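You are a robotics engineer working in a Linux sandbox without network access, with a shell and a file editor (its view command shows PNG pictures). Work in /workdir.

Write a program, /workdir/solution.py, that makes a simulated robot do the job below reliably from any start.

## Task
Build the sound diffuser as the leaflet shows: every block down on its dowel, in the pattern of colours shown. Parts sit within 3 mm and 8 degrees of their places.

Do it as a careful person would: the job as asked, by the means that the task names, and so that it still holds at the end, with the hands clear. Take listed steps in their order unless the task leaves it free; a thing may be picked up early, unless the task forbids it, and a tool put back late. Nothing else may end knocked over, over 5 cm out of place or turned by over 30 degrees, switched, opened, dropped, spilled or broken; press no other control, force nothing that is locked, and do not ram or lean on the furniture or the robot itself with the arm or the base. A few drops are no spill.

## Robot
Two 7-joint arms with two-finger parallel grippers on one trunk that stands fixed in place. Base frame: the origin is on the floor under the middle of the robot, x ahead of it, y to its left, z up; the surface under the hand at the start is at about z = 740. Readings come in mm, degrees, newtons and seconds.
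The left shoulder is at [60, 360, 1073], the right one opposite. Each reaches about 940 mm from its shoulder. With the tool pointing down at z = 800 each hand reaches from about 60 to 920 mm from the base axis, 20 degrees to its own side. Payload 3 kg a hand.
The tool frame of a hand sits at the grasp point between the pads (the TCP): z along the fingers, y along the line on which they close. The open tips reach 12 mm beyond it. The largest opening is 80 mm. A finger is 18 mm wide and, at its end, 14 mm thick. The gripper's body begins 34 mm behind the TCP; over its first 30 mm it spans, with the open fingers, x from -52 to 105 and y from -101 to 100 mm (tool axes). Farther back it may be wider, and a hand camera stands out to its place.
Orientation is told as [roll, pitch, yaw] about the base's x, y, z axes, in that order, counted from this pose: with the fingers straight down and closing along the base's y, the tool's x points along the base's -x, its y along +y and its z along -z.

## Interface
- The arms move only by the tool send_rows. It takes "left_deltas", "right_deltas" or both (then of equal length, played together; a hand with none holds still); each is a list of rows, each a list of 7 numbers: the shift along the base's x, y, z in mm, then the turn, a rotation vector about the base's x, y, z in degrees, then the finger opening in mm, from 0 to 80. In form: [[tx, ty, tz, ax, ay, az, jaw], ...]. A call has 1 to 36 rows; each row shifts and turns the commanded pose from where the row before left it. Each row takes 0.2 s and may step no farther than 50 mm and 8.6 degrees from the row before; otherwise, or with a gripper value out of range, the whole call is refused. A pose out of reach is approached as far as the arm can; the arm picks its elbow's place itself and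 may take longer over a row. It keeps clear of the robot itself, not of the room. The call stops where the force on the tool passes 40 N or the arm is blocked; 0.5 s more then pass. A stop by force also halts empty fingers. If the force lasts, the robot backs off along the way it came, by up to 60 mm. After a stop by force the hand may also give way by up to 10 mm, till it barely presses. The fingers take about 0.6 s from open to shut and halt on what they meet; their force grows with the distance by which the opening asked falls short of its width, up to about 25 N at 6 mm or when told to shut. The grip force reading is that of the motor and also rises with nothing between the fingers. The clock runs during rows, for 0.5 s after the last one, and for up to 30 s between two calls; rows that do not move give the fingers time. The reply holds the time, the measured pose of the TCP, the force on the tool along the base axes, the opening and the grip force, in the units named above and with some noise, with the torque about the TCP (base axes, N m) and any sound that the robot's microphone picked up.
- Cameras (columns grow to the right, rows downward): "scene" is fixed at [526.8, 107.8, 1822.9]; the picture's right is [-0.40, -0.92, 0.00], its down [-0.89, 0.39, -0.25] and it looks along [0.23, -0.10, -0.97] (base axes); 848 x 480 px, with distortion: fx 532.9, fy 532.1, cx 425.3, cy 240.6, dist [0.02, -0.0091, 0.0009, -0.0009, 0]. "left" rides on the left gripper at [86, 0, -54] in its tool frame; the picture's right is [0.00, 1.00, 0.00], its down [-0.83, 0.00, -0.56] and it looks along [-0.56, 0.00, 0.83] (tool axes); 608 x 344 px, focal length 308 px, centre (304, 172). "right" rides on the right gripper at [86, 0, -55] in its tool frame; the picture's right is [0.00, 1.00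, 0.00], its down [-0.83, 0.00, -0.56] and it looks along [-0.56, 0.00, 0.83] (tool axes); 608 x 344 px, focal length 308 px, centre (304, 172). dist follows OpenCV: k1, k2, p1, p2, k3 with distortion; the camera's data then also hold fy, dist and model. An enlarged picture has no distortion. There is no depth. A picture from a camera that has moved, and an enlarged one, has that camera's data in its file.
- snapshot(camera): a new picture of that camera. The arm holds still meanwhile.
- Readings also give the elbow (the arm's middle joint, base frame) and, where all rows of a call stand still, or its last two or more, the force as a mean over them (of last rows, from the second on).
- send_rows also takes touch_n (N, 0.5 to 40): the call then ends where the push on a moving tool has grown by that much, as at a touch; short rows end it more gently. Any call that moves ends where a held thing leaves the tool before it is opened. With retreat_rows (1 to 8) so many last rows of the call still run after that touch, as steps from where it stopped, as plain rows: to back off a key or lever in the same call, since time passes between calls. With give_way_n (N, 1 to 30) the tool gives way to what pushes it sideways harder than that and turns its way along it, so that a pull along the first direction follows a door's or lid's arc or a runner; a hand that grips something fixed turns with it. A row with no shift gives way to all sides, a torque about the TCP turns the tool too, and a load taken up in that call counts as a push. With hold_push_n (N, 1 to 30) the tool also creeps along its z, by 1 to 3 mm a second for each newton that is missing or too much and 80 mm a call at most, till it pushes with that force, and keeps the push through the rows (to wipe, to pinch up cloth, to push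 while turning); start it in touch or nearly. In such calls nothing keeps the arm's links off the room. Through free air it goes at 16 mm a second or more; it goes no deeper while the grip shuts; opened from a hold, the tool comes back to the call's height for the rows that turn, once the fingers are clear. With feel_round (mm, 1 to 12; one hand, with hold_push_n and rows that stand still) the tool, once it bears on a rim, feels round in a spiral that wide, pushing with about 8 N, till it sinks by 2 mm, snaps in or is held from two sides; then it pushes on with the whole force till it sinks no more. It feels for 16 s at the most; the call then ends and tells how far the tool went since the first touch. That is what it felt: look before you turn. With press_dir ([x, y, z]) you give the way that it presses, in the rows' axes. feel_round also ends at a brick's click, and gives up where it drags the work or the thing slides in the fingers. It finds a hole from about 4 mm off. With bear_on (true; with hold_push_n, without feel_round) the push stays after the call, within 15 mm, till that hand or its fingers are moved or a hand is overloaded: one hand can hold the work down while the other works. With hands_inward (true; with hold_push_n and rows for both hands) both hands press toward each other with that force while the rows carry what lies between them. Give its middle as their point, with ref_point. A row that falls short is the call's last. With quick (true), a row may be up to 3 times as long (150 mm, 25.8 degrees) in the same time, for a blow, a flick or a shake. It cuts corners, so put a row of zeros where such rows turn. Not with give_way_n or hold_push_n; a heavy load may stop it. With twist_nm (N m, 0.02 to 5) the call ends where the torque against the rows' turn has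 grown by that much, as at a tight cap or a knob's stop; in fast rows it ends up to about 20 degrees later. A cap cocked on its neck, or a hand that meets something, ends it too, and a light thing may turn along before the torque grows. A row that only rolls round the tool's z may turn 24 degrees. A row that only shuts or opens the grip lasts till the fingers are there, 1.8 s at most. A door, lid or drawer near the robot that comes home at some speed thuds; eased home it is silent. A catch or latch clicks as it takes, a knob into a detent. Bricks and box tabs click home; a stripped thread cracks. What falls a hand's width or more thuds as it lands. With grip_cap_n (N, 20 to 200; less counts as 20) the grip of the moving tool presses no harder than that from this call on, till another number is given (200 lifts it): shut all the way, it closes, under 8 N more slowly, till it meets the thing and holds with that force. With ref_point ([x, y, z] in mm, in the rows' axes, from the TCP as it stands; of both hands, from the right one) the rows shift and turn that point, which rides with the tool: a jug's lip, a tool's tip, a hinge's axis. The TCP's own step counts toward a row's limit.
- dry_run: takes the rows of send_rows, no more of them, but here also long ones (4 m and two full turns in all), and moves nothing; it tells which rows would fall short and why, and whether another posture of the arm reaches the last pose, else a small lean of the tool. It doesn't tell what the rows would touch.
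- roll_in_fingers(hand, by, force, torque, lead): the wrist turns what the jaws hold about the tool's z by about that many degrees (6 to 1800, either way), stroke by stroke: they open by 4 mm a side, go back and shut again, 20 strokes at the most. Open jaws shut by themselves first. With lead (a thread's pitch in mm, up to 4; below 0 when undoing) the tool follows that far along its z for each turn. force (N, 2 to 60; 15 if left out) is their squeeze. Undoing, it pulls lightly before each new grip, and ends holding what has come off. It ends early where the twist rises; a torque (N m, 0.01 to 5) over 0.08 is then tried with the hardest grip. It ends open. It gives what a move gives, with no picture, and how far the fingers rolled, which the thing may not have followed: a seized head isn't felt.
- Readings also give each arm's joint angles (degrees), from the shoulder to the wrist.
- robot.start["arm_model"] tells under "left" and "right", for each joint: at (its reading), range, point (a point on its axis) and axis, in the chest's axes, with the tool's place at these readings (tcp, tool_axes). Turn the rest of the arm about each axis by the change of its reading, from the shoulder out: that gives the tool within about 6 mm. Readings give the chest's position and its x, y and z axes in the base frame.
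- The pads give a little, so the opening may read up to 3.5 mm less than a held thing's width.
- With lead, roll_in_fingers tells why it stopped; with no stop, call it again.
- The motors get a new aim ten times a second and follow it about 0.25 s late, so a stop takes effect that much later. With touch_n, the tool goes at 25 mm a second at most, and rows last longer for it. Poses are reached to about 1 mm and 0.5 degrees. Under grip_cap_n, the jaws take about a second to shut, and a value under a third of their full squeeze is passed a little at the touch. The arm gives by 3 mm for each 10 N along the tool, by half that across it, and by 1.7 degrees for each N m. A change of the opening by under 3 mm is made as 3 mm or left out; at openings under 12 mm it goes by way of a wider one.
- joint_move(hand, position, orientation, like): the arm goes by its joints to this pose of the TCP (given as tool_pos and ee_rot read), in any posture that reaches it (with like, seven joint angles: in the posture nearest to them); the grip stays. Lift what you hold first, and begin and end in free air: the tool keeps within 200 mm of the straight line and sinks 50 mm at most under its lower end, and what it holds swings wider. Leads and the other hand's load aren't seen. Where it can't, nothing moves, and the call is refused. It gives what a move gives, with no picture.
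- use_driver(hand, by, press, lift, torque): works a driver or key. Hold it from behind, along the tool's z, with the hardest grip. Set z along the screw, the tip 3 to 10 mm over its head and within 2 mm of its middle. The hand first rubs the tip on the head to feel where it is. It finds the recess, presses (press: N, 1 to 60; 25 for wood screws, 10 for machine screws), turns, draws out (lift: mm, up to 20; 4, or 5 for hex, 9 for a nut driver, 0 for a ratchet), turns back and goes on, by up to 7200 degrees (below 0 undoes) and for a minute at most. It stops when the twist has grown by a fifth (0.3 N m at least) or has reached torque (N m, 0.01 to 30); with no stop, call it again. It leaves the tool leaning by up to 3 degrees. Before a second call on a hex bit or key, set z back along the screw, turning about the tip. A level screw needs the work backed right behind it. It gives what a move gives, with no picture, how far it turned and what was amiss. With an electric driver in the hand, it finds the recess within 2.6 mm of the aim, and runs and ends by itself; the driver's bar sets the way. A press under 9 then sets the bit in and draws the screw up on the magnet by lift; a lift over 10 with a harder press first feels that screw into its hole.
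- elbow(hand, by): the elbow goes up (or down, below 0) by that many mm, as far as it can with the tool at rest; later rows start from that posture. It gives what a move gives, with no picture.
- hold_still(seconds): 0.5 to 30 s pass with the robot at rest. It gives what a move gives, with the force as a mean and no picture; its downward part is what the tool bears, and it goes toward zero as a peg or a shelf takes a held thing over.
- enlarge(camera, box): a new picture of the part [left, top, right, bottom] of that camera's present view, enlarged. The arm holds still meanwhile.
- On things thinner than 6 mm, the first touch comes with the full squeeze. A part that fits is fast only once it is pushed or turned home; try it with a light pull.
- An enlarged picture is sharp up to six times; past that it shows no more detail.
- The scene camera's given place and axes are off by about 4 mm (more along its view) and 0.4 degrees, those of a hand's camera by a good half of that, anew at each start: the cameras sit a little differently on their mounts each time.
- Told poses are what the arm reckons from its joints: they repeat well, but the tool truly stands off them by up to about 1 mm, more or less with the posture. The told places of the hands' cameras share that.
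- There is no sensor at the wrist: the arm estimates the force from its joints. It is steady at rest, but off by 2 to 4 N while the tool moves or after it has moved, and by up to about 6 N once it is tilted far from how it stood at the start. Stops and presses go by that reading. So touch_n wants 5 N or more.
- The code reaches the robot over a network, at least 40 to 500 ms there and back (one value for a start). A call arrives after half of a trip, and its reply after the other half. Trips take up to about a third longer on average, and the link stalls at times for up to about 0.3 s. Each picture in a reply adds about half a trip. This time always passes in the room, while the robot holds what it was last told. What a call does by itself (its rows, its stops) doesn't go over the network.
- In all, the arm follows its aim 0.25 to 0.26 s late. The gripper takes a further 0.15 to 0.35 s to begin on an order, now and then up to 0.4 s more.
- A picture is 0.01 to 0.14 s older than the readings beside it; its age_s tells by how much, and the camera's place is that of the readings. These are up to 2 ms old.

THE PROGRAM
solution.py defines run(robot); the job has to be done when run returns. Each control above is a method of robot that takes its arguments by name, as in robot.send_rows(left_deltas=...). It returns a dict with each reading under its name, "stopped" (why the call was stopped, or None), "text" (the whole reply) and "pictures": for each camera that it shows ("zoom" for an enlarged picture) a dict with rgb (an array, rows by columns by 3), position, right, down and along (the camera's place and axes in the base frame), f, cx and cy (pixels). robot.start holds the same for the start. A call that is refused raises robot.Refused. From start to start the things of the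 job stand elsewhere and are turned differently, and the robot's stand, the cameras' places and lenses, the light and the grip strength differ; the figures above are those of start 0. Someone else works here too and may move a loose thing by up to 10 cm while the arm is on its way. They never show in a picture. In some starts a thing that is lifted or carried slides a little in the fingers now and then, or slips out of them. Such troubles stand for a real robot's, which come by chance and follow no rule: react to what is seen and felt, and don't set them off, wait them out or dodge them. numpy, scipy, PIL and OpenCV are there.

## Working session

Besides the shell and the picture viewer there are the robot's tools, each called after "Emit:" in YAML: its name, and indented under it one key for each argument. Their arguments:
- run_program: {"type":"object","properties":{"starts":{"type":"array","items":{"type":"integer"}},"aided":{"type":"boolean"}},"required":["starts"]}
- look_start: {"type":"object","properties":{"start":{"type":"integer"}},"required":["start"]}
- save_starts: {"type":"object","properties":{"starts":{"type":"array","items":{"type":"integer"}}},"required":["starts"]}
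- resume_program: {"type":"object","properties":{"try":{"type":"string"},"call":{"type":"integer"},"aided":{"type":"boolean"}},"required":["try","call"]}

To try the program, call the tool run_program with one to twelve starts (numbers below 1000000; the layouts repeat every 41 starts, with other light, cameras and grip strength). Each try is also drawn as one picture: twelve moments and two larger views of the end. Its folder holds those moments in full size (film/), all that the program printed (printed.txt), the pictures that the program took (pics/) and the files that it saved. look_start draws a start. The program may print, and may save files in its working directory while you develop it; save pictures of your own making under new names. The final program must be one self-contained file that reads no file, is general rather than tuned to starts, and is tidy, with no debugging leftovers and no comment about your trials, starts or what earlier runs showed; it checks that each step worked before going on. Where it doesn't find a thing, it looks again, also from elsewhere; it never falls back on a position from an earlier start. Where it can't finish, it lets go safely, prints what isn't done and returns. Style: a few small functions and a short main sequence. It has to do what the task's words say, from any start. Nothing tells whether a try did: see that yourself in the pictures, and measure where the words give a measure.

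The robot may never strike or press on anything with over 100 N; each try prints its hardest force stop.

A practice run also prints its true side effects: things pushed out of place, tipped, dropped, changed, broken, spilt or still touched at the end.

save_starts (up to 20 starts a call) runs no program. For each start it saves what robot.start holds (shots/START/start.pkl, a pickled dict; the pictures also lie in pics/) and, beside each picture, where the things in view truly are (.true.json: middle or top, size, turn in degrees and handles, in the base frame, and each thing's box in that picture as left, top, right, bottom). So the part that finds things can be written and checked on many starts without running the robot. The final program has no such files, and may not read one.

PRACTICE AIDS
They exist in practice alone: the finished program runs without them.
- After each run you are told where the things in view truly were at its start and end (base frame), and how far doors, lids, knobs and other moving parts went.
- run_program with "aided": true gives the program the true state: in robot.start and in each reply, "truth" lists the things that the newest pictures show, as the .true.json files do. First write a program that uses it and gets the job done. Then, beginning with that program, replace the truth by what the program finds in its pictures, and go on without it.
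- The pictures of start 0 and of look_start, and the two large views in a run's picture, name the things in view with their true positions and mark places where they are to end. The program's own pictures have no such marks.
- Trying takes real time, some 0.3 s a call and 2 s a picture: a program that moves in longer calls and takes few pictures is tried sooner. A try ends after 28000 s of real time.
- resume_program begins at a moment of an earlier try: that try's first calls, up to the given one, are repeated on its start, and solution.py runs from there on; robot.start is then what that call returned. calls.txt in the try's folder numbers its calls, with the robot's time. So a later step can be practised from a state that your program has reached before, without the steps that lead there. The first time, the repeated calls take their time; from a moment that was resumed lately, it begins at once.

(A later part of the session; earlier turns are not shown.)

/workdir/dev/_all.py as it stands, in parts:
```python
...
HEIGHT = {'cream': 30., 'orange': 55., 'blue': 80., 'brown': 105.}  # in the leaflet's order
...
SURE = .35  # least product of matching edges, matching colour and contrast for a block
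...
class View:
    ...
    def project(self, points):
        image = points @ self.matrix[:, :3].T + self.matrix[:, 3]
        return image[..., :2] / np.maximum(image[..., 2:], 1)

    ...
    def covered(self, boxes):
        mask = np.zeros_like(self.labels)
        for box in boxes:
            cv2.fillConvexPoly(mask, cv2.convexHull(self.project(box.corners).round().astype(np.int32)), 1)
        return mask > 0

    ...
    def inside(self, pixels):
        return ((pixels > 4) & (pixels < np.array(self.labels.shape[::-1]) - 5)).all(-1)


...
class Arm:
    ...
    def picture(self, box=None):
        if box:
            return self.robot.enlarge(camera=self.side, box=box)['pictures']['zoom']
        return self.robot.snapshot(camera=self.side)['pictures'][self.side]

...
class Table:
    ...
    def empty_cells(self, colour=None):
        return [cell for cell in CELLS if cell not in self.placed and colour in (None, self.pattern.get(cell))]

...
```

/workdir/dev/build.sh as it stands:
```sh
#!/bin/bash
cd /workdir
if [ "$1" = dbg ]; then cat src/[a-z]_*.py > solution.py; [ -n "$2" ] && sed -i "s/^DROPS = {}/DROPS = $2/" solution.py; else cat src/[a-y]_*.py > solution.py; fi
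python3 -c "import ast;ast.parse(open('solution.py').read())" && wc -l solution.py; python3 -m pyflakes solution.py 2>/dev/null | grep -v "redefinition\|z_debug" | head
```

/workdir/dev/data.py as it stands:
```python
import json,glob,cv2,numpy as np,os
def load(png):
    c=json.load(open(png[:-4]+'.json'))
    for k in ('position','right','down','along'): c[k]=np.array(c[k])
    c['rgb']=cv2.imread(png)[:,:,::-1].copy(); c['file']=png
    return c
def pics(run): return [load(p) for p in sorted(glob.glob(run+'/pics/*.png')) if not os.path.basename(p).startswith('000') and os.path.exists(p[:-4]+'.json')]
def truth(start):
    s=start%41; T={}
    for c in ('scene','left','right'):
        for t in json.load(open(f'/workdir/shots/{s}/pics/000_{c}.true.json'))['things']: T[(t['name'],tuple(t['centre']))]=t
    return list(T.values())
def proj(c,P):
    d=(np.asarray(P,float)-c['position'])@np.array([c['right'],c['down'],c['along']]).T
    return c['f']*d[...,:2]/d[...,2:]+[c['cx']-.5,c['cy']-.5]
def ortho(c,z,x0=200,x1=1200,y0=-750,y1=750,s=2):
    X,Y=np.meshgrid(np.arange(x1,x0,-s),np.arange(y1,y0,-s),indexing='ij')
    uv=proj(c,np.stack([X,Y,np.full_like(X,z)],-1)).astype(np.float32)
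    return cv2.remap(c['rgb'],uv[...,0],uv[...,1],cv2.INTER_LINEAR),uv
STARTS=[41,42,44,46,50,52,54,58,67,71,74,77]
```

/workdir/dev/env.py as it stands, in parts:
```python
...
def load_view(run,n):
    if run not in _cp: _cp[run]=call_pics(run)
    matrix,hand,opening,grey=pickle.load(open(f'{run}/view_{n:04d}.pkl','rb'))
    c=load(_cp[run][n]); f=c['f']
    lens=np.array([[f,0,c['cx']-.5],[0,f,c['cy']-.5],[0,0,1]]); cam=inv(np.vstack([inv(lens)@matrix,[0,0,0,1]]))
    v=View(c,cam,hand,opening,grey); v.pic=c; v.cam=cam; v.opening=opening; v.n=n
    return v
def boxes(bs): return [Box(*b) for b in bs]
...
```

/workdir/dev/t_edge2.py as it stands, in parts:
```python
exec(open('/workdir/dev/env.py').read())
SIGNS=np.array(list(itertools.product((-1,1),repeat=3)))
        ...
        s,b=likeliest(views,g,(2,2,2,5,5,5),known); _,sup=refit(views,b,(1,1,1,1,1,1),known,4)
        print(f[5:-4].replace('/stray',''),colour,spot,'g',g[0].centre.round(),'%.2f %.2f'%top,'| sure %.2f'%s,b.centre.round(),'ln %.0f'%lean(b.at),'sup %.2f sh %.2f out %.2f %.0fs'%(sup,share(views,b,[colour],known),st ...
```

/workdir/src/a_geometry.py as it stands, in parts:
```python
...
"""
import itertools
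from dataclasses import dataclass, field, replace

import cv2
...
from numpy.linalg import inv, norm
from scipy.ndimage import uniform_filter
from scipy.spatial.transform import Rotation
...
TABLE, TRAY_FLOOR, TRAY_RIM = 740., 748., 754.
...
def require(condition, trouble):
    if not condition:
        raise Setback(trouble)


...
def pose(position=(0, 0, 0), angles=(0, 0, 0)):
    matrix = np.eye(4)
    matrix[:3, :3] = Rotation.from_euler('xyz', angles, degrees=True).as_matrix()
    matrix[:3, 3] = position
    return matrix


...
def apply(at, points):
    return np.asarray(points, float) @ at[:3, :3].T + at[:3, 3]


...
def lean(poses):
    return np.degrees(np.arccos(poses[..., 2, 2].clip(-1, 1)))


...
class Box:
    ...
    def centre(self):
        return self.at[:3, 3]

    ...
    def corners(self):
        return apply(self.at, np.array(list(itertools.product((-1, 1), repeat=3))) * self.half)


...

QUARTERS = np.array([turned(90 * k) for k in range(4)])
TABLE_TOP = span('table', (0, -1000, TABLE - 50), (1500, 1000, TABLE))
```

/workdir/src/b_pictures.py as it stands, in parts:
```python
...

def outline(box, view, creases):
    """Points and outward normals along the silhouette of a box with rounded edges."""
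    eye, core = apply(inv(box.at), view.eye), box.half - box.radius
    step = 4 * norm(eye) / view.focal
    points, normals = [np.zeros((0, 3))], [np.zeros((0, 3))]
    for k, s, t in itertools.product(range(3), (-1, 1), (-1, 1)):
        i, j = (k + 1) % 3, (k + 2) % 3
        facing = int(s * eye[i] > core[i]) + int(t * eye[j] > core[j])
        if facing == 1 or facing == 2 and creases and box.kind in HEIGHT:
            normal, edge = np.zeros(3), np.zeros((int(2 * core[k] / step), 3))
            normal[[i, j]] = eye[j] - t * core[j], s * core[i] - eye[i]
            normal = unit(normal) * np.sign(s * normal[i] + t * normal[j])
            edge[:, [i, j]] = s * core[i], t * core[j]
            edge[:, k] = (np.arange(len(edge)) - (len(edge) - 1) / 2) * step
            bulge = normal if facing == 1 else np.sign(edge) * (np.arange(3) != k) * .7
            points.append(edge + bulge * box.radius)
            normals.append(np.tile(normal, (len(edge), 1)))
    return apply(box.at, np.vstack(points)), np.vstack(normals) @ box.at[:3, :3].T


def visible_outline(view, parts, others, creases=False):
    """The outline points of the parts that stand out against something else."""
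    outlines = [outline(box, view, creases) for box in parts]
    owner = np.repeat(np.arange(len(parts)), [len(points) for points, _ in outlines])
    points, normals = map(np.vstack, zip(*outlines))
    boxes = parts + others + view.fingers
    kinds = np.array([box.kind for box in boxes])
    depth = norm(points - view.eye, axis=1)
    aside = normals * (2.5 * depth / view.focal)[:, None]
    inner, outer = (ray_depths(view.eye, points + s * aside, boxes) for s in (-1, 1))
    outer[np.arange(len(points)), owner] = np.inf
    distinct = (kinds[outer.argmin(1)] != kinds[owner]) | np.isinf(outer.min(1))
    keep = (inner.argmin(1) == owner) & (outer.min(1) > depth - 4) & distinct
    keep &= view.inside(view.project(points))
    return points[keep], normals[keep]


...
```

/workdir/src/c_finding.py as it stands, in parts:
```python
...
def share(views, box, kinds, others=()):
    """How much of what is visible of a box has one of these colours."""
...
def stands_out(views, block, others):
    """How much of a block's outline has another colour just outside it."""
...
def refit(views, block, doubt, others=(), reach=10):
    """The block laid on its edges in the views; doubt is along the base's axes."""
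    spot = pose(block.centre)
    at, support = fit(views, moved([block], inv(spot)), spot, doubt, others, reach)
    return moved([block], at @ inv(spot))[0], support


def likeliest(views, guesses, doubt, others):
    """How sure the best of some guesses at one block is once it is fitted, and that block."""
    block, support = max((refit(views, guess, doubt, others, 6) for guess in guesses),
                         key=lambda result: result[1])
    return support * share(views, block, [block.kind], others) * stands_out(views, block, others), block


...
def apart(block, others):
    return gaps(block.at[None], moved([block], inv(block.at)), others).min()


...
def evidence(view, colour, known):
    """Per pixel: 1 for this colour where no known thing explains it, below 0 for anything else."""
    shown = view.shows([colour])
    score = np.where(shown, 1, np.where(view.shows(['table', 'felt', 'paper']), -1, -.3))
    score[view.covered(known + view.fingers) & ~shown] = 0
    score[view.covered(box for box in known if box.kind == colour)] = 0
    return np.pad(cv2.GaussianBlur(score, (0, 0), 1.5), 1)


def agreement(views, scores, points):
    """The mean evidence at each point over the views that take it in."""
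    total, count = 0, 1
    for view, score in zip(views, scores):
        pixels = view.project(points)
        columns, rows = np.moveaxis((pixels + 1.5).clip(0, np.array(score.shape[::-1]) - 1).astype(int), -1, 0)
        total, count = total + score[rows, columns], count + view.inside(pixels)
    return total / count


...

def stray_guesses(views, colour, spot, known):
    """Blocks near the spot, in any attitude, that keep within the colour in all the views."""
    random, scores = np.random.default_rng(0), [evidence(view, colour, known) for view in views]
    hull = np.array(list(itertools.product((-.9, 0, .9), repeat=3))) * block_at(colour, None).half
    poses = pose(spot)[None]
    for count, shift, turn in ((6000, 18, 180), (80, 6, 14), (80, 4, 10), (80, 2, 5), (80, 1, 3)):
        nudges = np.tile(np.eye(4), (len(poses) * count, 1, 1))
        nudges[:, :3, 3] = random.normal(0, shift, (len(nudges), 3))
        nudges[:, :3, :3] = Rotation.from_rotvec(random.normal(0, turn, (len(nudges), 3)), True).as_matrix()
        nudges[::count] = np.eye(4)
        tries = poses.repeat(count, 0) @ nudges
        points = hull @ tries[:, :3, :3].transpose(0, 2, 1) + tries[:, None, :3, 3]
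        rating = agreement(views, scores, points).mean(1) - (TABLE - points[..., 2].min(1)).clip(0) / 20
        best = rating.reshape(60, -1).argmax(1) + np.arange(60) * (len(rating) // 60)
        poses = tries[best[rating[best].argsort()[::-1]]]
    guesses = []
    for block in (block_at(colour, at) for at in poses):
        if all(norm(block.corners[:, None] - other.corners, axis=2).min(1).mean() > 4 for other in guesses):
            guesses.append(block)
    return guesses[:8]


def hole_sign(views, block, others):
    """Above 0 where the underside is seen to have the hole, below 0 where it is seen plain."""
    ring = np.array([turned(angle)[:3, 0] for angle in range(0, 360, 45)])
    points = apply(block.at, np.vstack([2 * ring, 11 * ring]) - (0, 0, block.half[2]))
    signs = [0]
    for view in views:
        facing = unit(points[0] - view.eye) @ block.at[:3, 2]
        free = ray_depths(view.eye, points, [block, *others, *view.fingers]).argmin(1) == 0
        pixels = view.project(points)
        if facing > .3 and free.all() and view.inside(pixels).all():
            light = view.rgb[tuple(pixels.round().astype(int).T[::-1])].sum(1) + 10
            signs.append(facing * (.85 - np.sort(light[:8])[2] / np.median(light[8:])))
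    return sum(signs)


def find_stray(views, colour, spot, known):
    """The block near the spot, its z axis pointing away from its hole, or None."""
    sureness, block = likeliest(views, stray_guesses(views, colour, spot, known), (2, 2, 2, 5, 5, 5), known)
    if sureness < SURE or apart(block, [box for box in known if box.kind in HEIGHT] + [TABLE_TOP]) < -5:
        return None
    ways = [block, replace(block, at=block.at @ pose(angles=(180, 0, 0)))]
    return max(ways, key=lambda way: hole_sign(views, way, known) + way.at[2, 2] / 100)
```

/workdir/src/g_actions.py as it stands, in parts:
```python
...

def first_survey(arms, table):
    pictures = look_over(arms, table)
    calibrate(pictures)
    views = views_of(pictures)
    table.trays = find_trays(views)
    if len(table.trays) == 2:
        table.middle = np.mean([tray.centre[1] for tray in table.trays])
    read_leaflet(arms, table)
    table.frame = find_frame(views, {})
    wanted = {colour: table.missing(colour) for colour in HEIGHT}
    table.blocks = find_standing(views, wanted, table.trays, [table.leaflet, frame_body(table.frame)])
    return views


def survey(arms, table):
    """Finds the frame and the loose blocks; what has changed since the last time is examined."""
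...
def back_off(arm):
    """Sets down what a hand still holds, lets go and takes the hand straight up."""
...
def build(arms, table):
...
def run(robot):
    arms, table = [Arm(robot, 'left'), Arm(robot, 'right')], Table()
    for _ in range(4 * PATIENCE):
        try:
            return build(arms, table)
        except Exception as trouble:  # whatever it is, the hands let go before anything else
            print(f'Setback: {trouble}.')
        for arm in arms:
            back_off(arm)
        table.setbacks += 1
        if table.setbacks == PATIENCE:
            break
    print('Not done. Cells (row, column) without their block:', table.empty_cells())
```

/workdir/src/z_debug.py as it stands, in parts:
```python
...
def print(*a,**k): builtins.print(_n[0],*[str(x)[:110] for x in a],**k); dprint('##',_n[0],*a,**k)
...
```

View /workdir/view/a.png

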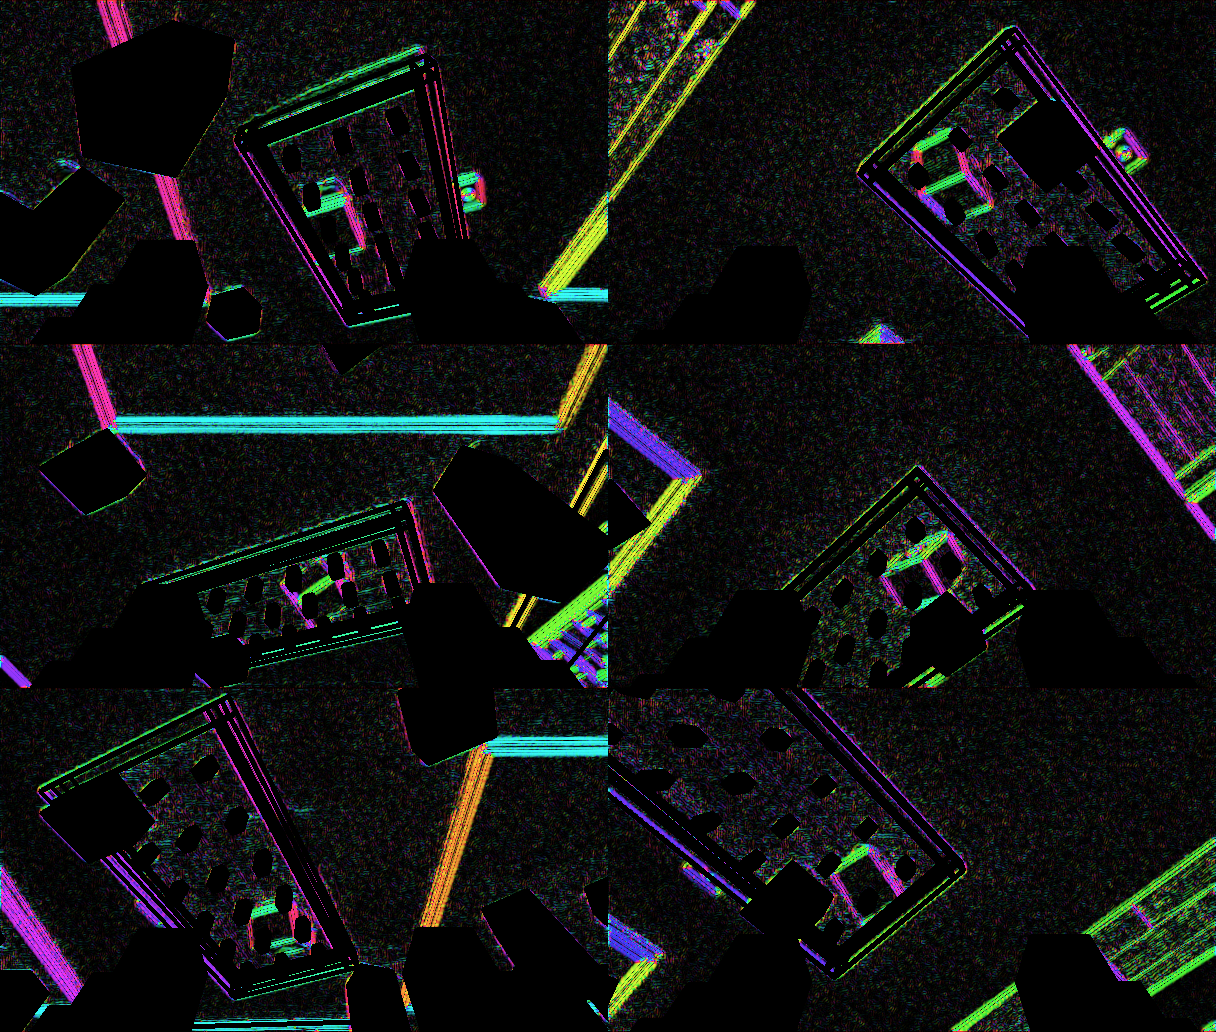

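```bash
cd /workdir; python3 - <<'E'
p='src/c_finding.py'; s=open(p).read()
old=s[s.index("def stray_guesses("):s.index("def hole_sign(")]
new='''def strange_edges(view, known):
    """Edges that no known thing explains, as complex numbers at twice the angle of their slope."""
    detail = (view.light - cv2.GaussianBlur(view.light, (0, 0), 2)) / (cv2.blur(view.light, (9, 9)) + .03)
    slope = cv2.Sobel(detail, -1, 1, 0) + 1j * cv2.Sobel(detail, -1, 0, 1)
    edges = (slope ** 2).sum(2) / ((abs(slope) ** 2).sum(2) + .1)
    lines = np.vstack([view.project(box.corners)[EDGES] for box in known]).round().astype(np.int32)
    edges[cv2.polylines(view.covered(view.fingers).astype(np.uint8), lines, False, 1, 3) > 0] = 0
    return edges


def edge_agreement(view, edges, corners):
    """How well the twelve edges of each box run along those of a picture."""
    start, end = np.moveaxis(view.project(corners)[:, EDGES], 2, 0)
    across = ((end - start) @ (1j, 1)) ** 2
    return (nearest(edges, np.linspace(start, end, 5)[1:4]).mean(0) * across / (abs(across) + 50)).real.mean(1)


def stray_guesses(views, colour, spot, known):
    """Blocks near the spot, in any attitude, that keep to the colour and the edges in all the views."""
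    scores, edges = zip(*((evidence(view, colour, known), strange_edges(view, known)) for view in views))
    random, shape, poses = np.random.default_rng(0), block_at(colour, np.eye(4)), pose(spot)[None]
    hull = np.array(list(itertools.product((-.9, 0, .9), repeat=3))) * shape.half
    for count, shift, turn, blur in ((60000, 25, 180, 4), (100, 5, 12, 3), (100, 4, 8, 2), (100, 2, 5, 1.5),
                                     (100, 1, 3, 1)):
        nudges = np.tile(np.eye(4), (len(poses) * count, 1, 1))
        nudges[:, :3, 3] = random.normal(0, shift, (len(nudges), 3))
        nudges[:, :3, :3] = Rotation.from_rotvec(random.normal(0, turn, (len(nudges), 3)), True).as_matrix()
        nudges[::count] = np.eye(4)
        tries = poses.repeat(count, 0) @ nudges
        points, corners = (p @ tries[:, :3, :3].transpose(0, 2, 1) + tries[:, None, :3, 3]
                           for p in (hull, shape.corners))
        rating = agreement(views, scores, points).mean(1) - (TABLE - points[..., 2].min(1)).clip(0) / 20
        for view, found in zip(views, edges):
            rating += 2 * blur * edge_agreement(view, gaussian_filter(found, blur), corners) / len(views)
        best = rating.reshape(60, -1).argmax(1) + np.arange(60) * (len(rating) // 60)
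        poses = tries[best[rating[best].argsort()[::-1]]]
    guesses = []
    for block in (block_at(colour, at) for at in poses):
        if all(norm(block.corners[:, None] - other.corners, axis=2).min(1).mean() > 4 for other in guesses):
            guesses.append(block)
    return guesses[:8]


'''
s=s.replace(old,new)
s=s.replace('''        columns, rows = np.moveaxis((pixels + 1.5).clip(0, np.array(score.shape[::-1]) - 1).astype(int), -1, 0)
        total, count = total + score[rows, columns], count + view.inside(pixels)
''','''        total, count = total + nearest(score, pixels), count + view.inside(pixels)
''')
s=s.replace("    return np.pad(cv2.GaussianBlur(score, (0, 0), 1.5), 1)\n","    return cv2.GaussianBlur(score, (0, 0), 1.5)\n")
s=s.replace('''def agreement(views''','''def nearest(image, pixels):
    """The image's values at the pixels; 0 outside it."""
    columns, rows = np.moveaxis((pixels + 1.5).clip(0, np.add(image.shape[::-1], 1)).astype(int), -1, 0)
    return np.pad(image, 1)[rows, columns]


def agreement(views''')
s=s.replace('''    return support * share(views, block, [block.kind], others) * stands_out(views, block, others), block''',
'''    distinct = max(stands_out(views, block, others), support)
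    return support * share(views, block, [block.kind], others) * distinct, block''')
open(p,'w').write(s)
p='src/a_geometry.py'; s=open(p).read()
s=s.replace("import uniform_filter","import gaussian_filter, uniform_filter")
s=s.replace("apply(self.at, np.array(list(itertools.product((-1, 1), repeat=3))) * self.half)","apply(self.at, CORNERS * self.half)")
s=s.replace("QUARTERS = np.array","""CORNERS = np.array(list(itertools.product((-1, 1), repeat=3)))
EDGES = np.array([(a, b) for a, b in itertools.combinations(range(8), 2) if CORNERS[a] @ CORNERS[b] == 1])
QUARTERS = np.array""")
open(p,'w').write(s)
E
cat > dev/t_strays.py <<'E'
exec(open('/workdir/dev/env.py').read())
def case(f):
    run=os.path.dirname(f); ns,colour,spot,known=pickle.load(open(f,'rb'))
    return [load_view(run,k) for k in ns],colour,spot,boxes(known)
_vo=visible_outline
for f in sys.argv[1:]:
    views,colour,spot,known=case(f); t=time.time()
    g=stray_guesses(views,colour,spot,known); t=time.time()-t
    s,b=likeliest(views,g,(2,2,2,5,5,5),known); _,sup=refit(views,b,(1,1,1,1,1,1),known,4)
    one=[refit([v],b,(1,1,1,1,1,1),known,4)[1] for v in views]
    visible_outline=lambda v,p,o:_vo(v,p,o,True)
    _,sup2=refit(views,b,(1,1,1,1,1,1),known,4); two=[refit([v],b,(1,1,1,1,1,1),known,4)[1] for v in views]
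    visible_outline=_vo
    print(f[5:-4].replace('/stray','').replace('start',''),colour[:2],spot[:2],'sure %.2f'%s,b.centre.round(),'ln %.0f'%lean(b.at),'sup %.2f %.2f min %.2f %.2f out %.2f ap %.0f'%(sup,sup2,min(one),min(two),stands_out(views,b,known),apart(b,[k for k in known if k.kind!='leaflet']+[TABLE_TOP])),flush=True)
E
python3 dev/t_strays.py runs/01[45]*/stray_*.pkl runs/016_start7/stray_*.pkl > /tmp/a.txt & OMP_NUM_THREADS=1 python3 dev/t_strays.py runs/016_start5/stray_*.pkl > /tmp/b.txt; wait; cat /tmp/a.txt /tmp/b.txt
```

```text
014_3_0300 bl [621. 156.] sure 0.60 [624. 153. 793.] ln 179 sup 0.65 0.63 min 0.72 0.75 out 1.00 ap -18
014_3_0381 br [837. 309.] sure 0.62 [826. 306. 799.] ln 0 sup 0.70 0.69 min 0.00 0.00 out 1.00 ap 7
014_3_0443 br [873. 300.] sure 0.85 [861. 301. 770.] ln 85 sup 0.83 0.83 min 0.00 0.00 out 0.99 ap 5
014_3_0480 br [396.  87.] sure 0.69 [395.  85. 791.] ln 0 sup 0.81 0.78 min 0.91 0.82 out 0.99 ap -2
014_3_0505 br [ 438. -249.] sure 0.99 [ 440. -247.  760.] ln 90 sup 0.99 0.93 min 1.00 0.90 out 1.00 ap -0
014_3_0529 br [ 480. -291.] sure 0.87 [ 480. -291.  793.] ln 0 sup 0.92 0.81 min 0.95 0.80 out 0.97 ap 0
014_3_0599 br [441. 201.] sure 0.66 [438. 213. 791.] ln 0 sup 0.76 0.75 min 0.96 0.82 out 0.97 ap -2
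015_4_0067 cr [378. 210.] sure 0.65 [381. 209. 753.] ln 177 sup 0.69 0.70 min 0.94 0.94 out 1.00 ap -4
015_4_0200 or [ 396. -240.] sure 0.81 [ 386. -241.  758.] ln 91 sup 0.81 0.79 min 0.90 0.80 out 1.00 ap -2
015_4_0224 or [ 459. -207.] sure 0.81 [ 459. -207.  765.] ln 0 sup 0.80 0.79 min 0.97 0.83 out 1.00 ap -2
015_4_0371 br [ 711. -267.] sure 0.88 [ 707. -264.  799.] ln 0 sup 0.90 0.83 min 0.97 0.83 out 1.00 ap 7
015_4_0445 br [ 630. -375.] sure 0.82 [ 628. -365.  800.] ln 180 sup 0.84 0.71 min 0.93 0.82 out 1.00 ap 7
015_5_0073 bl [657. 237.] sure 0.35 [658. 243. 792.] ln 1 sup 0.35 0.36 min 0.43 0.51 out 0.96 ap 11
015_5_0085 or [630. 327.] sure 0.38 [633. 326. 779.] ln 5 sup 0.41 0.43 min 0.42 0.48 out 0.97 ap 9
015_5_0124 br [765. 309.] sure 0.33 [761. 303. 804.] ln 2 sup 0.42 0.39 min 0.40 0.42 out 0.99 ap 11
015_5_0125 br [ 468. -690.] sure 0.66 [ 451. -699.  812.] ln 82 sup 0.82 0.59 min 0.00 0.00 out 0.25 ap 42
015_5_0163 br [756. 309.] sure 0.27 [761. 304. 804.] ln 0 sup 0.39 0.36 min 0.35 0.23 out 0.97 ap 12
015_5_0202 br [765. 309.] sure 0.31 [761. 302. 805.] ln 1 sup 0.39 0.35 min 0.43 0.34 out 0.99 ap 12
015_5_0241 br [765. 309.] sure 0.32 [761. 302. 804.] ln 1 sup 0.38 0.38 min 0.45 0.40 out 0.99 ap 12
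015_5_0244 br [900. -42.] sure 0.18 [897. -28. 802.] ln 27 sup 0.54 0.42 min 0.00 0.00 out 0.94 ap 2
015_5_0257 bl [657. 237.] sure 0.34 [657. 243. 792.] ln 3 sup 0.39 0.40 min 0.44 0.47 out 0.96 ap 11
015_5_0258 bl [ 900. -177.] sure 0.19 [ 907. -188.  775.] ln 75 sup 0.71 0.50 min 0.00 0.00 out 1.00 ap -0
015_5_0270 bl [ 459. -240.] sure 0.00 [ 480. -241.  761.] ln 91 sup 0.29 0.30 min 0.10 0.17 out 1.00 ap -32
015_5_0284 or [ 657. -384.] sure 0.71 [ 662. -385.  775.] ln 1 sup 0.73 0.65 min 0.91 0.91 out 0.99 ap 7
015_5_0297 or [630. 327.] sure 0.40 [633. 327. 780.] ln 5 sup 0.42 0.40 min 0.32 0.45 out 0.97 ap 10
016_7_0118 cr [504. -33.] sure 0.56 [517.  -8. 783.] ln 79 sup 0.74 0.75 min 0.76 0.75 out 0.52 ap -3
016_5_0089 cr [711.  57.] sure 0.56 [649.  27. 778.] ln 31 sup 0.79 0.75 min 0.65 0.68 out 0.33 ap -1
016_5_0101 cr [639.  48.] sure 0.53 [649.  27. 779.] ln 30 sup 0.76 0.78 min 0.72 0.77 out 0.47 ap -1
016_5_0113 cr [567.  12.] sure 0.53 [649.  27. 779.] ln 31 sup 0.79 0.79 min 0.76 0.73 out 0.51 ap -1
016_5_0158 cr [405. 300.] sure 0.74 [413. 299. 754.] ln 1 sup 0.85 0.86 min 0.62 0.77 out 1.00 ap -1
016_5_0166 cr [891. 138.] sure 0.37 [889. 101. 780.] ln 65 sup 0.70 0.57 min 0.00 0.00 out 0.97 ap 9
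016_5_0178 cr [504. -15.] sure 0.13 [521. -21. 766.] ln 168 sup 0.39 0.30 min 0.31 0.25 out 0.41 ap -19
016_5_0225 cr [477. 138.] sure 0.76 [481. 136. 755.] ln 2 sup 0.83 0.88 min 0.63 0.74 out 0.99 ap -1
016_5_0237 cr [504. -15.] sure 0.21 [519. -20. 754.] ln 158 sup 0.33 0.23 min 0.09 0.12 out 0.58 ap -23
016_5_0247 cr [666.  57.] sure 0.54 [650.  25. 778.] ln 25 sup 0.76 0.76 min 0.78 0.81 out 0.38 ap -2
016_5_0287 cr [477. 138.] sure 0.76 [480. 136. 755.] ln 1 sup 0.84 0.88 min 0.65 0.76 out 0.99 ap -1
016_5_0299 cr [504. -15.] sure 0.08 [535. -35. 759.] ln 6 sup 0.32 0.23 min 0.14 0.11 out 0.25 ap -14
016_5_0311 cr [630.  39.] sure 0.53 [650.  25. 779.] ln 154 sup 0.74 0.73 min 0.70 0.73 out 0.54 ap -1
016_5_0319 cr [711.  57.] sure 0.64 [650.  25. 778.] ln 28 sup 0.83 0.73 min 0.75 0.61 out 0.26 ap -1
016_5_0332 cr [603. -78.] sure 0.10 [625. -36. 765.] ln 87 sup 0.27 0.24 min 0.03 0.04 out 0.38 ap -11
016_5_0394 cr [ 459. -231.] sure 0.74 [ 464. -234.  754.] ln 1 sup 0.77 0.82 min 0.69 0.78 out 1.00 ap -1
016_5_0406 cr [585. -87.] sure 0.13 [537. -31. 763.] ln 86 sup 0.39 0.32 min 0.21 0.22 out 0.48 ap -16
016_5_0418 cr [513. -42.] sure 0.22 [526. -21. 761.] ln 3 sup 0.44 0.32 min 0.31 0.24 out 0.75 ap -14
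016_5_0431 cr [567.  12.] sure 0.62 [650.  24. 779.] ln 150 sup 0.84 0.85 min 0.77 0.71 out 0.60 ap -0
016_5_0439 cr [711.  57.] sure 0.50 [650.  24. 778.] ln 30 sup 0.76 0.66 min 0.68 0.64 out 0.30 ap -2
016_5_0485 cr [ 459. -231.] sure 0.72 [ 464. -234.  754.] ln 0 sup 0.77 0.81 min 0.69 0.76 out 0.99 ap -1
016_5_0497 cr [585. -87.] sure 0.11 [538. -32. 767.] ln 16 sup 0.35 0.32 min 0.24 0.25 out 0.36 ap -9
016_5_0510 cr [504. -24.] sure 0.17 [523. -19. 755.] ln 25 sup 0.35 0.22 min 0.12 0.04 out 0.52 ap -23
016_5_0518 cr [711.  57.] sure 0.49 [650.  24. 778.] ln 30 sup 0.73 0.71 min 0.62 0.65 out 0.30 ap -1
016_5_0530 cr [567.  12.] sure 0.57 [650.  23. 779.] ln 150 sup 0.83 0.82 min 0.73 0.71 out 0.58 ap -1
016_5_0576 cr [ 459. -231.] sure 0.71 [ 466. -236.  754.] ln 1 sup 0.75 0.83 min 0.72 0.77 out 0.99 ap -1
016_5_0588 cr [585. -87.] sure 0.13 [531. -26. 760.] ln 11 sup 0.35 0.26 min 0.17 0.18 out 0.49 ap -14
016_5_0600 cr [513. -42.] sure 0.17 [525. -21. 760.] ln 2 sup 0.38 0.32 min 0.25 0.19 out 0.69 ap -15
016_5_0609 cr [711.  57.] sure 0.52 [651.  23. 778.] ln 31 sup 0.77 0.69 min 0.62 0.74 out 0.37 ap -2
016_5_0621 cr [567.  12.] sure 0.56 [650.  23. 779.] ln 149 sup 0.81 0.82 min 0.77 0.77 out 0.57 ap -1
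016_5_0662 cr [576.  30.] sure 0.44 [586.  27. 783.] ln 112 sup 0.75 0.78 min 0.80 0.74 out 0.73 ap -2
016_5_0670 cr [711.  57.] sure 0.46 [651.  23. 777.] ln 149 sup 0.72 0.67 min 0.65 0.67 out 0.46 ap -2
016_5_0683 cr [639. -60.] sure 0.69 [651.  22. 779.] ln 30 sup 0.89 0.87 min 0.77 0.67 out 0.87 ap -1
016_5_0694 cr [648.  21.] sure 0.51 [650.  23. 779.] ln 151 sup 0.82 0.80 min 0.80 0.75 out 0.62 ap -1
016_5_0700 cr [720. -24.] sure 0.48 [651.  23. 779.] ln 150 sup 0.73 0.71 min 0.73 0.72 out 0.58 ap -1
016_5_0732 cr [576.  30.] sure 0.50 [650.  23. 778.] ln 29 sup 0.77 0.78 min 0.57 0.62 out 0.54 ap -1
016_5_0740 cr [711.  57.] sure 0.46 [651.  23. 777.] ln 30 sup 0.74 0.69 min 0.66 0.74 out 0.40 ap -2
016_5_0753 cr [639. -60.] sure 0.68 [651.  22. 778.] ln 29 sup 0.89 0.88 min 0.79 0.70 out 0.86 ap -1
016_5_0764 cr [648.  21.] sure 0.56 [650.  23. 778.] ln 29 sup 0.81 0.79 min 0.73 0.76 out 0.65 ap -1
016_5_0776 cr [504. -15.] sure 0.30 [585.  24. 776.] ln 26 sup 0.52 0.48 min 0.44 0.45 out 0.64 ap -12
```

```bash
cd /workdir; python3 - <<'E'
p='src/c_finding.py'; s=open(p).read()
s=s.replace('''    if sureness < SURE or apart(block, [box for box in known if box.kind in HEIGHT] + [TABLE_TOP]) < -5:
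        return None
''','''    resting = -7 < apart(block, [box for box in known if box.kind != 'dowel'] + [TABLE_TOP]) < 15
    if sureness < SURE or not resting:
        return None
''')
open(p,'w').write(s)
p='src/b_pictures.py'; s=open(p).read()
s=s.replace("def outline(box, view, creases):","def outline(box, view):")
s=s.replace('''        facing = int(s * eye[i] > core[i]) + int(t * eye[j] > core[j])
        if facing == 1 or facing == 2 and creases and box.kind in HEIGHT:
''','''        if (s * eye[i] > core[i]) != (t * eye[j] > core[j]):
''')
s=s.replace('''            bulge = normal if facing == 1 else np.sign(edge) * (np.arange(3) != k) * .7
            points.append(edge + bulge * box.radius)
''','''            points.append(edge + normal * box.radius)
''')
s=s.replace("def visible_outline(view, parts, others, creases=False):","def visible_outline(view, parts, others):").replace("outline(box, view, creases) for","outline(box, view) for")
open(p,'w').write(s)
E
cat dev/t_find.py; cat > dev/t_strays.py <<'E'
exec(open('/workdir/dev/env.py').read())
def case(f):
    run=os.path.dirname(f); ns,colour,spot,known=pickle.load(open(f,'rb'))
    return [load_view(run,k) for k in ns],colour,spot,boxes(known)
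for f in sys.argv[1:]:
    views,colour,spot,known=case(f); t=time.time()
    g=stray_guesses(views,colour,spot,known); t=time.time()-t
    s,b=likeliest(views,g,(2,2,2,5,5,5),known); _,sup=refit(views,b,(1,1,1,1,1,1),known,4)
    print(f[5:-4].replace('/stray','').replace('start',''),colour[:2],spot[:2],'sure %.2f'%s,b.centre.round(),'ln %.0f'%lean(b.at),'sup %.2f out %.2f ap %.0f %.0fs'%(sup,stands_out(views,b,known),apart(b,[k for k in known if k.kind!='dowel']+[TABLE_TOP]),t),flush=True)
E
python3 dev/t_strays.py runs/016_start5/stray_0166.pkl runs/014_start3/stray_0{300,443}.pkl runs/015_start5/stray_02{44,58}.pkl
```

```text
exec(open('/workdir/dev/env.py').read())
_lk=likeliest; L=[]
def likeliest(*a):
    r=_lk(*a); L.append(r); return r
def survey_views(run):
    if '/009' in run: return views_of(run)
    P=pics(run); out=[]
    for side in ('left','right'):
        cs=[c for c in P if side in c['file']]; cs=cs[1:5] if '/014' in run or '/015' in run else cs[:4]
        nominal=mount_of(start_of(run),side)[0]; g=table_grey(cs[0]['rgb']); m=true_mount(cs,nominal,g)
        for c in cs:
            hand=camera_pose(c)@inv(nominal); out.append(View(c,hand@m,hand,80,g))
    return out
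if __name__=='__main__':
  for run in RUNS+sorted(glob.glob('runs/015*')):
    V=survey_views(run); T=truth(start_of(run))
    trays=find_trays(V); F=find_frame(V,{}); L.clear()
    B=find_standing(V,dict(cream=5,orange=5,blue=4,brown=4),trays,[frame_body(F)]); E=[]
    for t in T:
        if 'block' in t['name']:
            b=min((b for b in B if b.kind in t['name']),key=lambda b:norm(b.centre-t['centre']))
            E.append([*(b.centre-t['centre']),(angles_of(b.at)[2]-t['yaw']+45)%90-45])
    print(start_of(run),len(trays),len(B),abs(np.array(E)).max(0),'true',np.sort([s for s,b in L if b in B])[[0,1,9]],'false',np.sort([0,0]+[s for s,b in L if b not in B])[-2:])
016_5_0166 cr [891. 138.] sure 0.37 [889. 101. 780.] ln 65 sup 0.70 out 0.97 ap -38 5s
014_3_0300 bl [621. 156.] sure 0.60 [624. 153. 793.] ln 179 sup 0.65 out 1.00 ap -2 5s
014_3_0443 br [873. 300.] sure 0.85 [861. 301. 770.] ln 85 sup 0.83 out 0.99 ap 5 7s
015_5_0244 br [900. -42.] sure 0.18 [897. -28. 802.] ln 27 sup 0.54 out 0.94 ap -51 6s
015_5_0258 bl [ 900. -177.] sure 0.19 [ 907. -188.  775.] ln 75 sup 0.71 out 1.00 ap -47 7s
```

```bash
cd /workdir; timeout 560 python3 dev/t_find.py
```

```text
101 2 18 [2.53 2.97 0.5  4.99] true [0.63 0.63 0.73] false [0.31 0.34]
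106 2 18 [3.17 3.83 0.5  5.1 ] true [0.5  0.53 0.71] false [0.26 0.29]
108 2 18 [0.69 1.57 0.5  3.07] true [0.64 0.67 0.8 ] false [0.29 0.31]
110 2 18 [2.31 3.45 0.5  4.  ] true [0.6  0.64 0.84] false [0.24 0.25]
112 2 18 [1.92 2.57 0.5  6.1 ] true [0.5  0.58 0.72] false [0.27 0.27]
115 2 18 [127.83  15.87   8.     5.65] true [0.49 0.52 0.77] false [0.35 0.48]
118 2 18 [2.44 1.99 0.5  2.94] true [0.62 0.62 0.77] false [0.28 0.33]
82 2 18 [3.25 1.49 0.5  7.35] true [0.51 0.52 0.7 ] false [0.34 0.34]
85 2 18 [2.69 1.79 0.5  3.3 ] true [0.58 0.59 0.78] false [0.26 0.3 ]
89 2 18 [0.58 3.4  0.5  6.17] true [0.42 0.51 0.78] false [0.38 0.48]
91 2 18 [1.83 1.64 0.5  1.84] true [0.5  0.63 0.82] false [0.26 0.29]
94 2 18 [2.86 1.88 0.5  2.89] true [0.46 0.56 0.68] false [0.28 0.3 ]
3 2 18 [1.53 1.21 0.5  1.94] true [0.68 0.69 0.86] false [0.37 0.47]
4 2 18 [2.74 2.93 0.5  7.72] true [0.44 0.46 0.56] false [0.36 0.4 ]
5 2 18 [7.81 3.08 0.5  5.93] true [0.48 0.5  0.69] false [0.21 0.23]
6 2 18 [2.11 2.62 0.5  3.78] true [0.44 0.46 0.68] false [0.22 0.31]
```

```bash
cd /workdir; python3 - <<'E'
p='src/c_finding.py'; s=open(p).read()
s=s.replace("def likeliest(views, guesses, doubt, others):","def likeliest(views, guesses, doubt, others, least_contrast=0.):")
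s=s.replace('''    distinct = max(stands_out(views, block, others), support)
    return support * share(views, block, [block.kind], others) * distinct, block''','''    contrast = max(stands_out(views, block, others), least_contrast)
    return support * share(views, block, [block.kind], others) * contrast, block''')
s=s.replace('''    sureness, block = likeliest(views, stray_guesses(views, colour, spot, known), (2, 2, 2, 5, 5, 5), known)
''','''    least_contrast = .7 if colour == 'cream' else 0.  # it may lie on the frame's floor, which looks the same
    guesses = stray_guesses(views, colour, spot, known)
    sureness, block = likeliest(views, guesses, (2, 2, 2, 5, 5, 5), known, least_contrast)
''')
open(p,'w').write(s)

p='src/g_actions.py'; s=open(p).read()
s=s.replace('''    survey(arms, table)
    if table.empty_cells() and''','''    survey(arms, table)
    require(table.setbacks > 2 or not any(map(table.missing, HEIGHT)), 'not all the blocks are in sight')
    if table.empty_cells() and''')
s=s.replace('''        try:
            return build(arms, table)
        except Exception as trouble:  # whatever it is, the hands let go before anything else
            print(f'Setback: {trouble}.')
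        for arm in arms:
            back_off(arm)
''','''        try:
            return build(arms, table)
        except Exception as trouble:  # whatever it is, the hands let go before anything else
            print(f'Setback: {trouble}.')
        for arm in arms:
            with suppress(robot.Refused):
                back_off(arm)
''')
open(p,'w').write(s)
p='src/a_geometry.py'; s=open(p).read()
s=s.replace("import itertools\n","import itertools\nfrom contextlib import suppress\n")
open(p,'w').write(s)
E
dev/build.sh dbg '{2:0.97, 9:0.9, 15:0.97, 19:0.95}'
```

```text
1458 solution.py
```

Emit:
run_program:
  starts: [5,7,8,9]

```text
start 5: the program ran to its end; ended at 1976 s after 683 calls; force stops 0; side effects: none; picture: runs/018_start5/film.png
truly, at the start (base frame, mm): diffuser frame middle [673.0, -53.0, 755.0], turned -158.0 degrees; cream block middle [392.0, 193.0, 755.0], turned 49.0 degrees; orange block middle [595.0, -427.0, 775.0], turned -169.0 degrees; cream block middle [482.0, 133.0, 755.0], turned -66.0 degrees; blue block middle [758.0, 389.0, 788.0], turned -81.0 degrees; brown block middle [772.0, 122.0, 792.0], turned -18.0 degrees; orange block middle [672.0, -285.0, 775.0], turned -94.0 degrees; orange block middle [632.0, 326.0, 775.0], turned -140.0 degrees; brown block middle [769.0, -370.0, 800.0], turned -89.0 degrees; blue block middle [770.0, -286.0, 788.0], turned -91.0 degrees; cream block middle [463.0, -233.0, 755.0], turned 162.0 degrees; orange block middle [660.0, 389.0, 775.0], turned -98.0 degrees; blue block middle [655.0, -455.0, 788.0], turned -96.0 degrees; blue block middle [658.0, 242.0, 788.0], turned 125.0 degrees; cream block middle [414.0, 298.0, 755.0], turned 171.0 degrees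; brown block middle [748.0, -435.0, 800.0], turned -136.0 degrees
truly, at the end (base frame, mm): diffuser frame middle [628.0, -32.0, 755.0], turned -157.0 degrees; cream block middle [605.0, -29.0, 770.0], turned 22.0 degrees; orange block middle [513.0, -23.0, 782.0], turned -68.0 degrees; cream block middle [697.0, -35.0, 770.0], turned 23.0 degrees; blue block middle [638.0, 1.0, 818.0], turned -5.0 degrees; brown block middle [772.0, 122.0, 792.0], turned -18.0 degrees; orange block middle [621.0, -67.0, 783.0], turned 20.0 degrees; orange block middle [567.0, -45.0, 782.0], turned -157.0 degrees; brown block middle [769.0, -370.0, 800.0], turned -89.0 degrees; blue block middle [770.0, -286.0, 788.0], turned -91.0 degrees; cream block middle [703.0, 57.0, 770.0], turned -157.0 degrees; orange block middle [719.0, 19.0, 782.0], turned -158.0 degrees; blue block middle [587.0, 9.0, 796.0], turned 20.0 degrees; blue block middle [658.0, 242.0, 788.0], turned 125.0 degrees; cream block middle [627.0, 25.0, 770.0], turned 111.0 degrees; brown block middle [748.0, -435.0, 800.0], turned -136.0 degrees
64 Setback: a cream block slipped out.
115 Setback: the right arm stopped in row 9 (right hand): the held thing left the tool; the commanded pose is now 
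279 Setback: a orange block slipped out.
320 Setback: the right arm stopped in row 27 (right hand): the held thing left the tool; the commanded pose is now
363 Setback: the right arm stopped in row 6 (right hand): the held thing left the tool; the commanded pose is now 
447 Setback: the left arm stopped in row 17 (left hand): the held thing left the tool; the commanded pose is now t
571 Setback: a blue block slipped out.
602 Setback: a blue block cannot be gripped.
621 Setback: a blue block cannot be gripped.
641 Setback: a blue block cannot be gripped.
661 Setback: a blue block cannot be gripped.
681 Setback: a blue block cannot be gripped.
683 Not done. Cells (row, column) without their block: [(0, 0), (0, 2), (0, 4), (1, 1), (1, 2), (1, 5), (2, 4)]
683 wall 171 cpu 572

start 7: the program ran to its end; ended at 1886 s after 683 calls; force stops 0; side effects: none; picture: runs/018_start7/film.png
truly, at the start (base frame, mm): diffuser frame middle [723.0, 16.0, 755.0], turned -1.0 degrees; cream block middle [630.0, 266.0, 763.0], turned 100.0 degrees; orange block middle [646.0, -411.0, 775.0], turned 178.0 degrees; cream block middle [536.0, 317.0, 755.0], turned -162.0 degrees; blue block middle [858.0, 419.0, 788.0], turned -81.0 degrees; brown block middle [858.0, 335.0, 800.0], turned -94.0 degrees; orange block middle [763.0, -211.0, 775.0], turned 19.0 degrees; orange block middle [783.0, 334.0, 775.0], turned 172.0 degrees; brown block middle [873.0, -312.0, 800.0], turned 64.0 degrees; blue block middle [858.0, -231.0, 788.0], turned -90.0 degrees; cream block middle [673.0, -206.0, 763.0], turned -106.0 degrees; orange block middle [760.0, 419.0, 775.0], turned -98.0 degrees; blue block middle [723.0, -400.0, 788.0], turned 158.0 degrees;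 blue block middle [720.0, 242.0, 788.0], turned -4.0 degrees; cream block middle [662.0, 335.0, 763.0], turned -97.0 degrees; brown block middle [822.0, -392.0, 800.0], turned 168.0 degrees
truly, at the end (base frame, mm): diffuser frame middle [614.0, 7.0, 755.0], turned 0.0 degrees; cream block middle [634.0, -5.0, 770.0], turned 1.0 degrees; orange block middle [717.0, -47.0, 782.0], turned -91.0 degrees; cream block middle [552.0, 36.0, 770.0], turned 179.0 degrees; blue block middle [717.0, -6.0, 795.0], turned 180.0 degrees; brown block middle [594.0, 36.0, 807.0], turned 180.0 degrees; orange block middle [552.0, -46.0, 782.0], turned 0.0 degrees; orange block middle [675.0, -6.0, 782.0], turned 90.0 degrees; brown block middle [675.0, 35.0, 807.0], turned 180.0 degrees; blue block middle [593.0, -5.0, 795.0], turned 0.0 degrees; cream block middle [593.0, -47.0, 770.0], turned 2.0 degrees; orange block middle [634.0, 36.0, 782.0], turned 180.0 degrees; blue block middle [634.0, -47.0, 795.0], turned -91.0 degrees; blue block middle [511.0, 37.0, 795.0], turned -91.0 degrees; cream block middle [717.0, 36.0, 770.0], turned 180.0 degrees; brown block middle [552.0, -5.0, 807.0], turned 90.0 degrees
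30 Setback: the frame is not where it was.
84 Setback: a cream block slipped out.
242 Setback: the right arm stopped in row 13 (right hand): the held thing left the tool; the commanded pose is now
363 Setback: a blue block slipped out.
500 Setback: a brown block slipped out.
563 Setback: the left arm stopped in row 18 (left hand): the held thing left the tool; the commanded pose is now t
683 wall 214 cpu 405

start 8: the program ran to its end; ended at 1785 s after 707 calls; force stops 0; side effects: none; picture: runs/018_start8/film.png
truly, at the start (base frame, mm): diffuser frame middle [705.0, 37.0, 755.0], turned -90.0 degrees; cream block middle [562.0, 419.0, 763.0], turned -86.0 degrees; orange block middle [422.0, -338.0, 767.0], turned -165.0 degrees; cream block middle [450.0, 259.0, 755.0], turned -142.0 degrees; blue block middle [758.0, 419.0, 788.0], turned -81.0 degrees; brown block middle [758.0, 335.0, 800.0], turned -94.0 degrees; orange block middle [687.0, -292.0, 775.0], turned -24.0 degrees; orange block middle [674.0, 352.0, 775.0], turned -29.0 degrees; brown block middle [680.0, -221.0, 800.0], turned 143.0 degrees; blue block middle [763.0, -284.0, 788.0], turned 161.0 degrees; cream block middle [548.0, -130.0, 755.0], turned 121.0 degrees; orange block middle [660.0, 419.0, 775.0], turned -98.0 degrees; blue block middle [663.0, -417.0, 788.0], turned 62.0 degrees; blue block middle [665.0, 279.0, 788.0], turned 64.0 degrees; cream block middle [543.0, 295.0, 763.0], turned 0.0 degrees; brown block middle [743.0, -400.0, 800.0], turned -106.0 degrees
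truly, at the end (base frame, mm): diffuser frame middle [664.0, 37.0, 755.0], turned -91.0 degrees; cream block middle [694.0, 98.0, 770.0], turned 178.0 degrees; orange block middle [650.0, -24.0, 782.0], turned -91.0 degrees; cream block middle [613.0, 141.0, 770.0], turned 179.0 degrees; blue block middle [652.0, 58.0, 795.0], turned -92.0 degrees; brown block middle [693.0, 57.0, 807.0], turned -91.0 degrees; orange block middle [692.0, 16.0, 782.0], turned -1.0 degrees; orange block middle [654.0, 141.0, 782.0], turned 179.0 degrees; brown block middle [609.0, -23.0, 807.0], turned 89.0 degrees; blue block middle [610.0, 18.0, 795.0], turned -1.0 degrees; cream block middle [651.0, 17.0, 770.0], turned 89.0 degrees; orange block middle [612.0, 101.0, 782.0], turned 179.0 degrees; blue block middle [649.0, -65.0, 795.0], turned 179.0 degrees; blue block middle [695.0, 139.0, 795.0], turned 88.0 degrees; cream block middle [611.0, 59.0, 770.0], turned -94.0 degrees; brown block middle [692.0, -25.0, 807.0], turned -91.0 degrees
62 Setback: a cream block slipped out.
257 Setback: a orange block slipped out.
454 Setback: a blue block slipped out.
578 Setback: a brown block slipped out.
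707 wall 192 cpu 414

start 9: the program ran to its end; ended at 2277 s after 822 calls; force stops 0; side effects: none; picture: runs/018_start9/film.png
truly, at the start (base frame, mm): diffuser frame middle [792.0, -49.0, 755.0], turned -106.0 degrees; cream block middle [661.0, 372.0, 763.0], turned -90.0 degrees; orange block middle [693.0, -383.0, 775.0], turned -46.0 degrees; cream block middle [566.0, 284.0, 755.0], turned -120.0 degrees; blue block middle [857.0, 361.0, 788.0], turned -85.0 degrees; brown block middle [817.0, 281.0, 800.0], turned 68.0 degrees; orange block middle [789.0, -276.0, 775.0], turned -162.0 degrees; orange block middle [755.0, 282.0, 775.0], turned -86.0 degrees; brown block middle [876.0, -381.0, 800.0], turned 12.0 degrees; blue block middle [879.0, -279.0, 788.0], turned 52.0 degrees; cream block middle [624.0, -161.0, 755.0], turned -11.0 degrees; orange block middle [730.0, 373.0, 775.0], turned 56.0 degrees; blue block middle [757.0, -462.0, 788.0], turned 157.0 degrees; blue block middle [756.0, 187.0, 788.0], turned 101.0 degrees; cream block middle [638.0, 272.0, 763.0], turned 13.0 degrees; brown block middle [851.0, -468.0, 800.0], turned 146.0 degrees
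truly, at the end (base frame, mm): diffuser frame middle [646.0, -39.0, 755.0], turned -105.0 degrees; cream block middle [622.0, 74.0, 770.0], turned 164.0 degrees; orange block middle [618.0, -95.0, 782.0], turned 74.0 degrees; cream block middle [690.0, 13.0, 770.0], turned 165.0 degrees; blue block middle [639.0, -16.0, 795.0], turned 165.0 degrees; brown block middle [657.0, -106.0, 807.0], turned 74.0 degrees; orange block middle [567.0, -124.0, 782.0], turned -105.0 degrees; orange block middle [668.0, -67.0, 782.0], turned 75.0 degrees; brown block middle [650.0, 23.0, 807.0], turned 73.0 degrees; blue block middle [607.0, -135.0, 795.0], turned 75.0 degrees; cream block middle [628.0, -56.0, 770.0], turned -15.0 degrees; orange block middle [610.0, 35.0, 782.0], turned -15.0 degrees; blue block middle [589.0, -45.0, 795.0], turned -105.0 degrees; blue block middle [701.0, 53.0, 795.0], turned -17.0 degrees; cream block middle [600.0, -5.0, 770.0], turned -105.0 degrees; brown block middle [578.0, -84.0, 807.0], turned -105.0 degrees
71 Setback: a cream block slipped out.
240 Setback: a orange block slipped out.
387 Setback: the frame is not where it was.
432 Setback: the frame is not where it was.
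467 Setback: a orange block is not where it was.
552 Setback: a blue block slipped out.
683 Setback: a brown block slipped out.
822 wall 192 cpu 539
```

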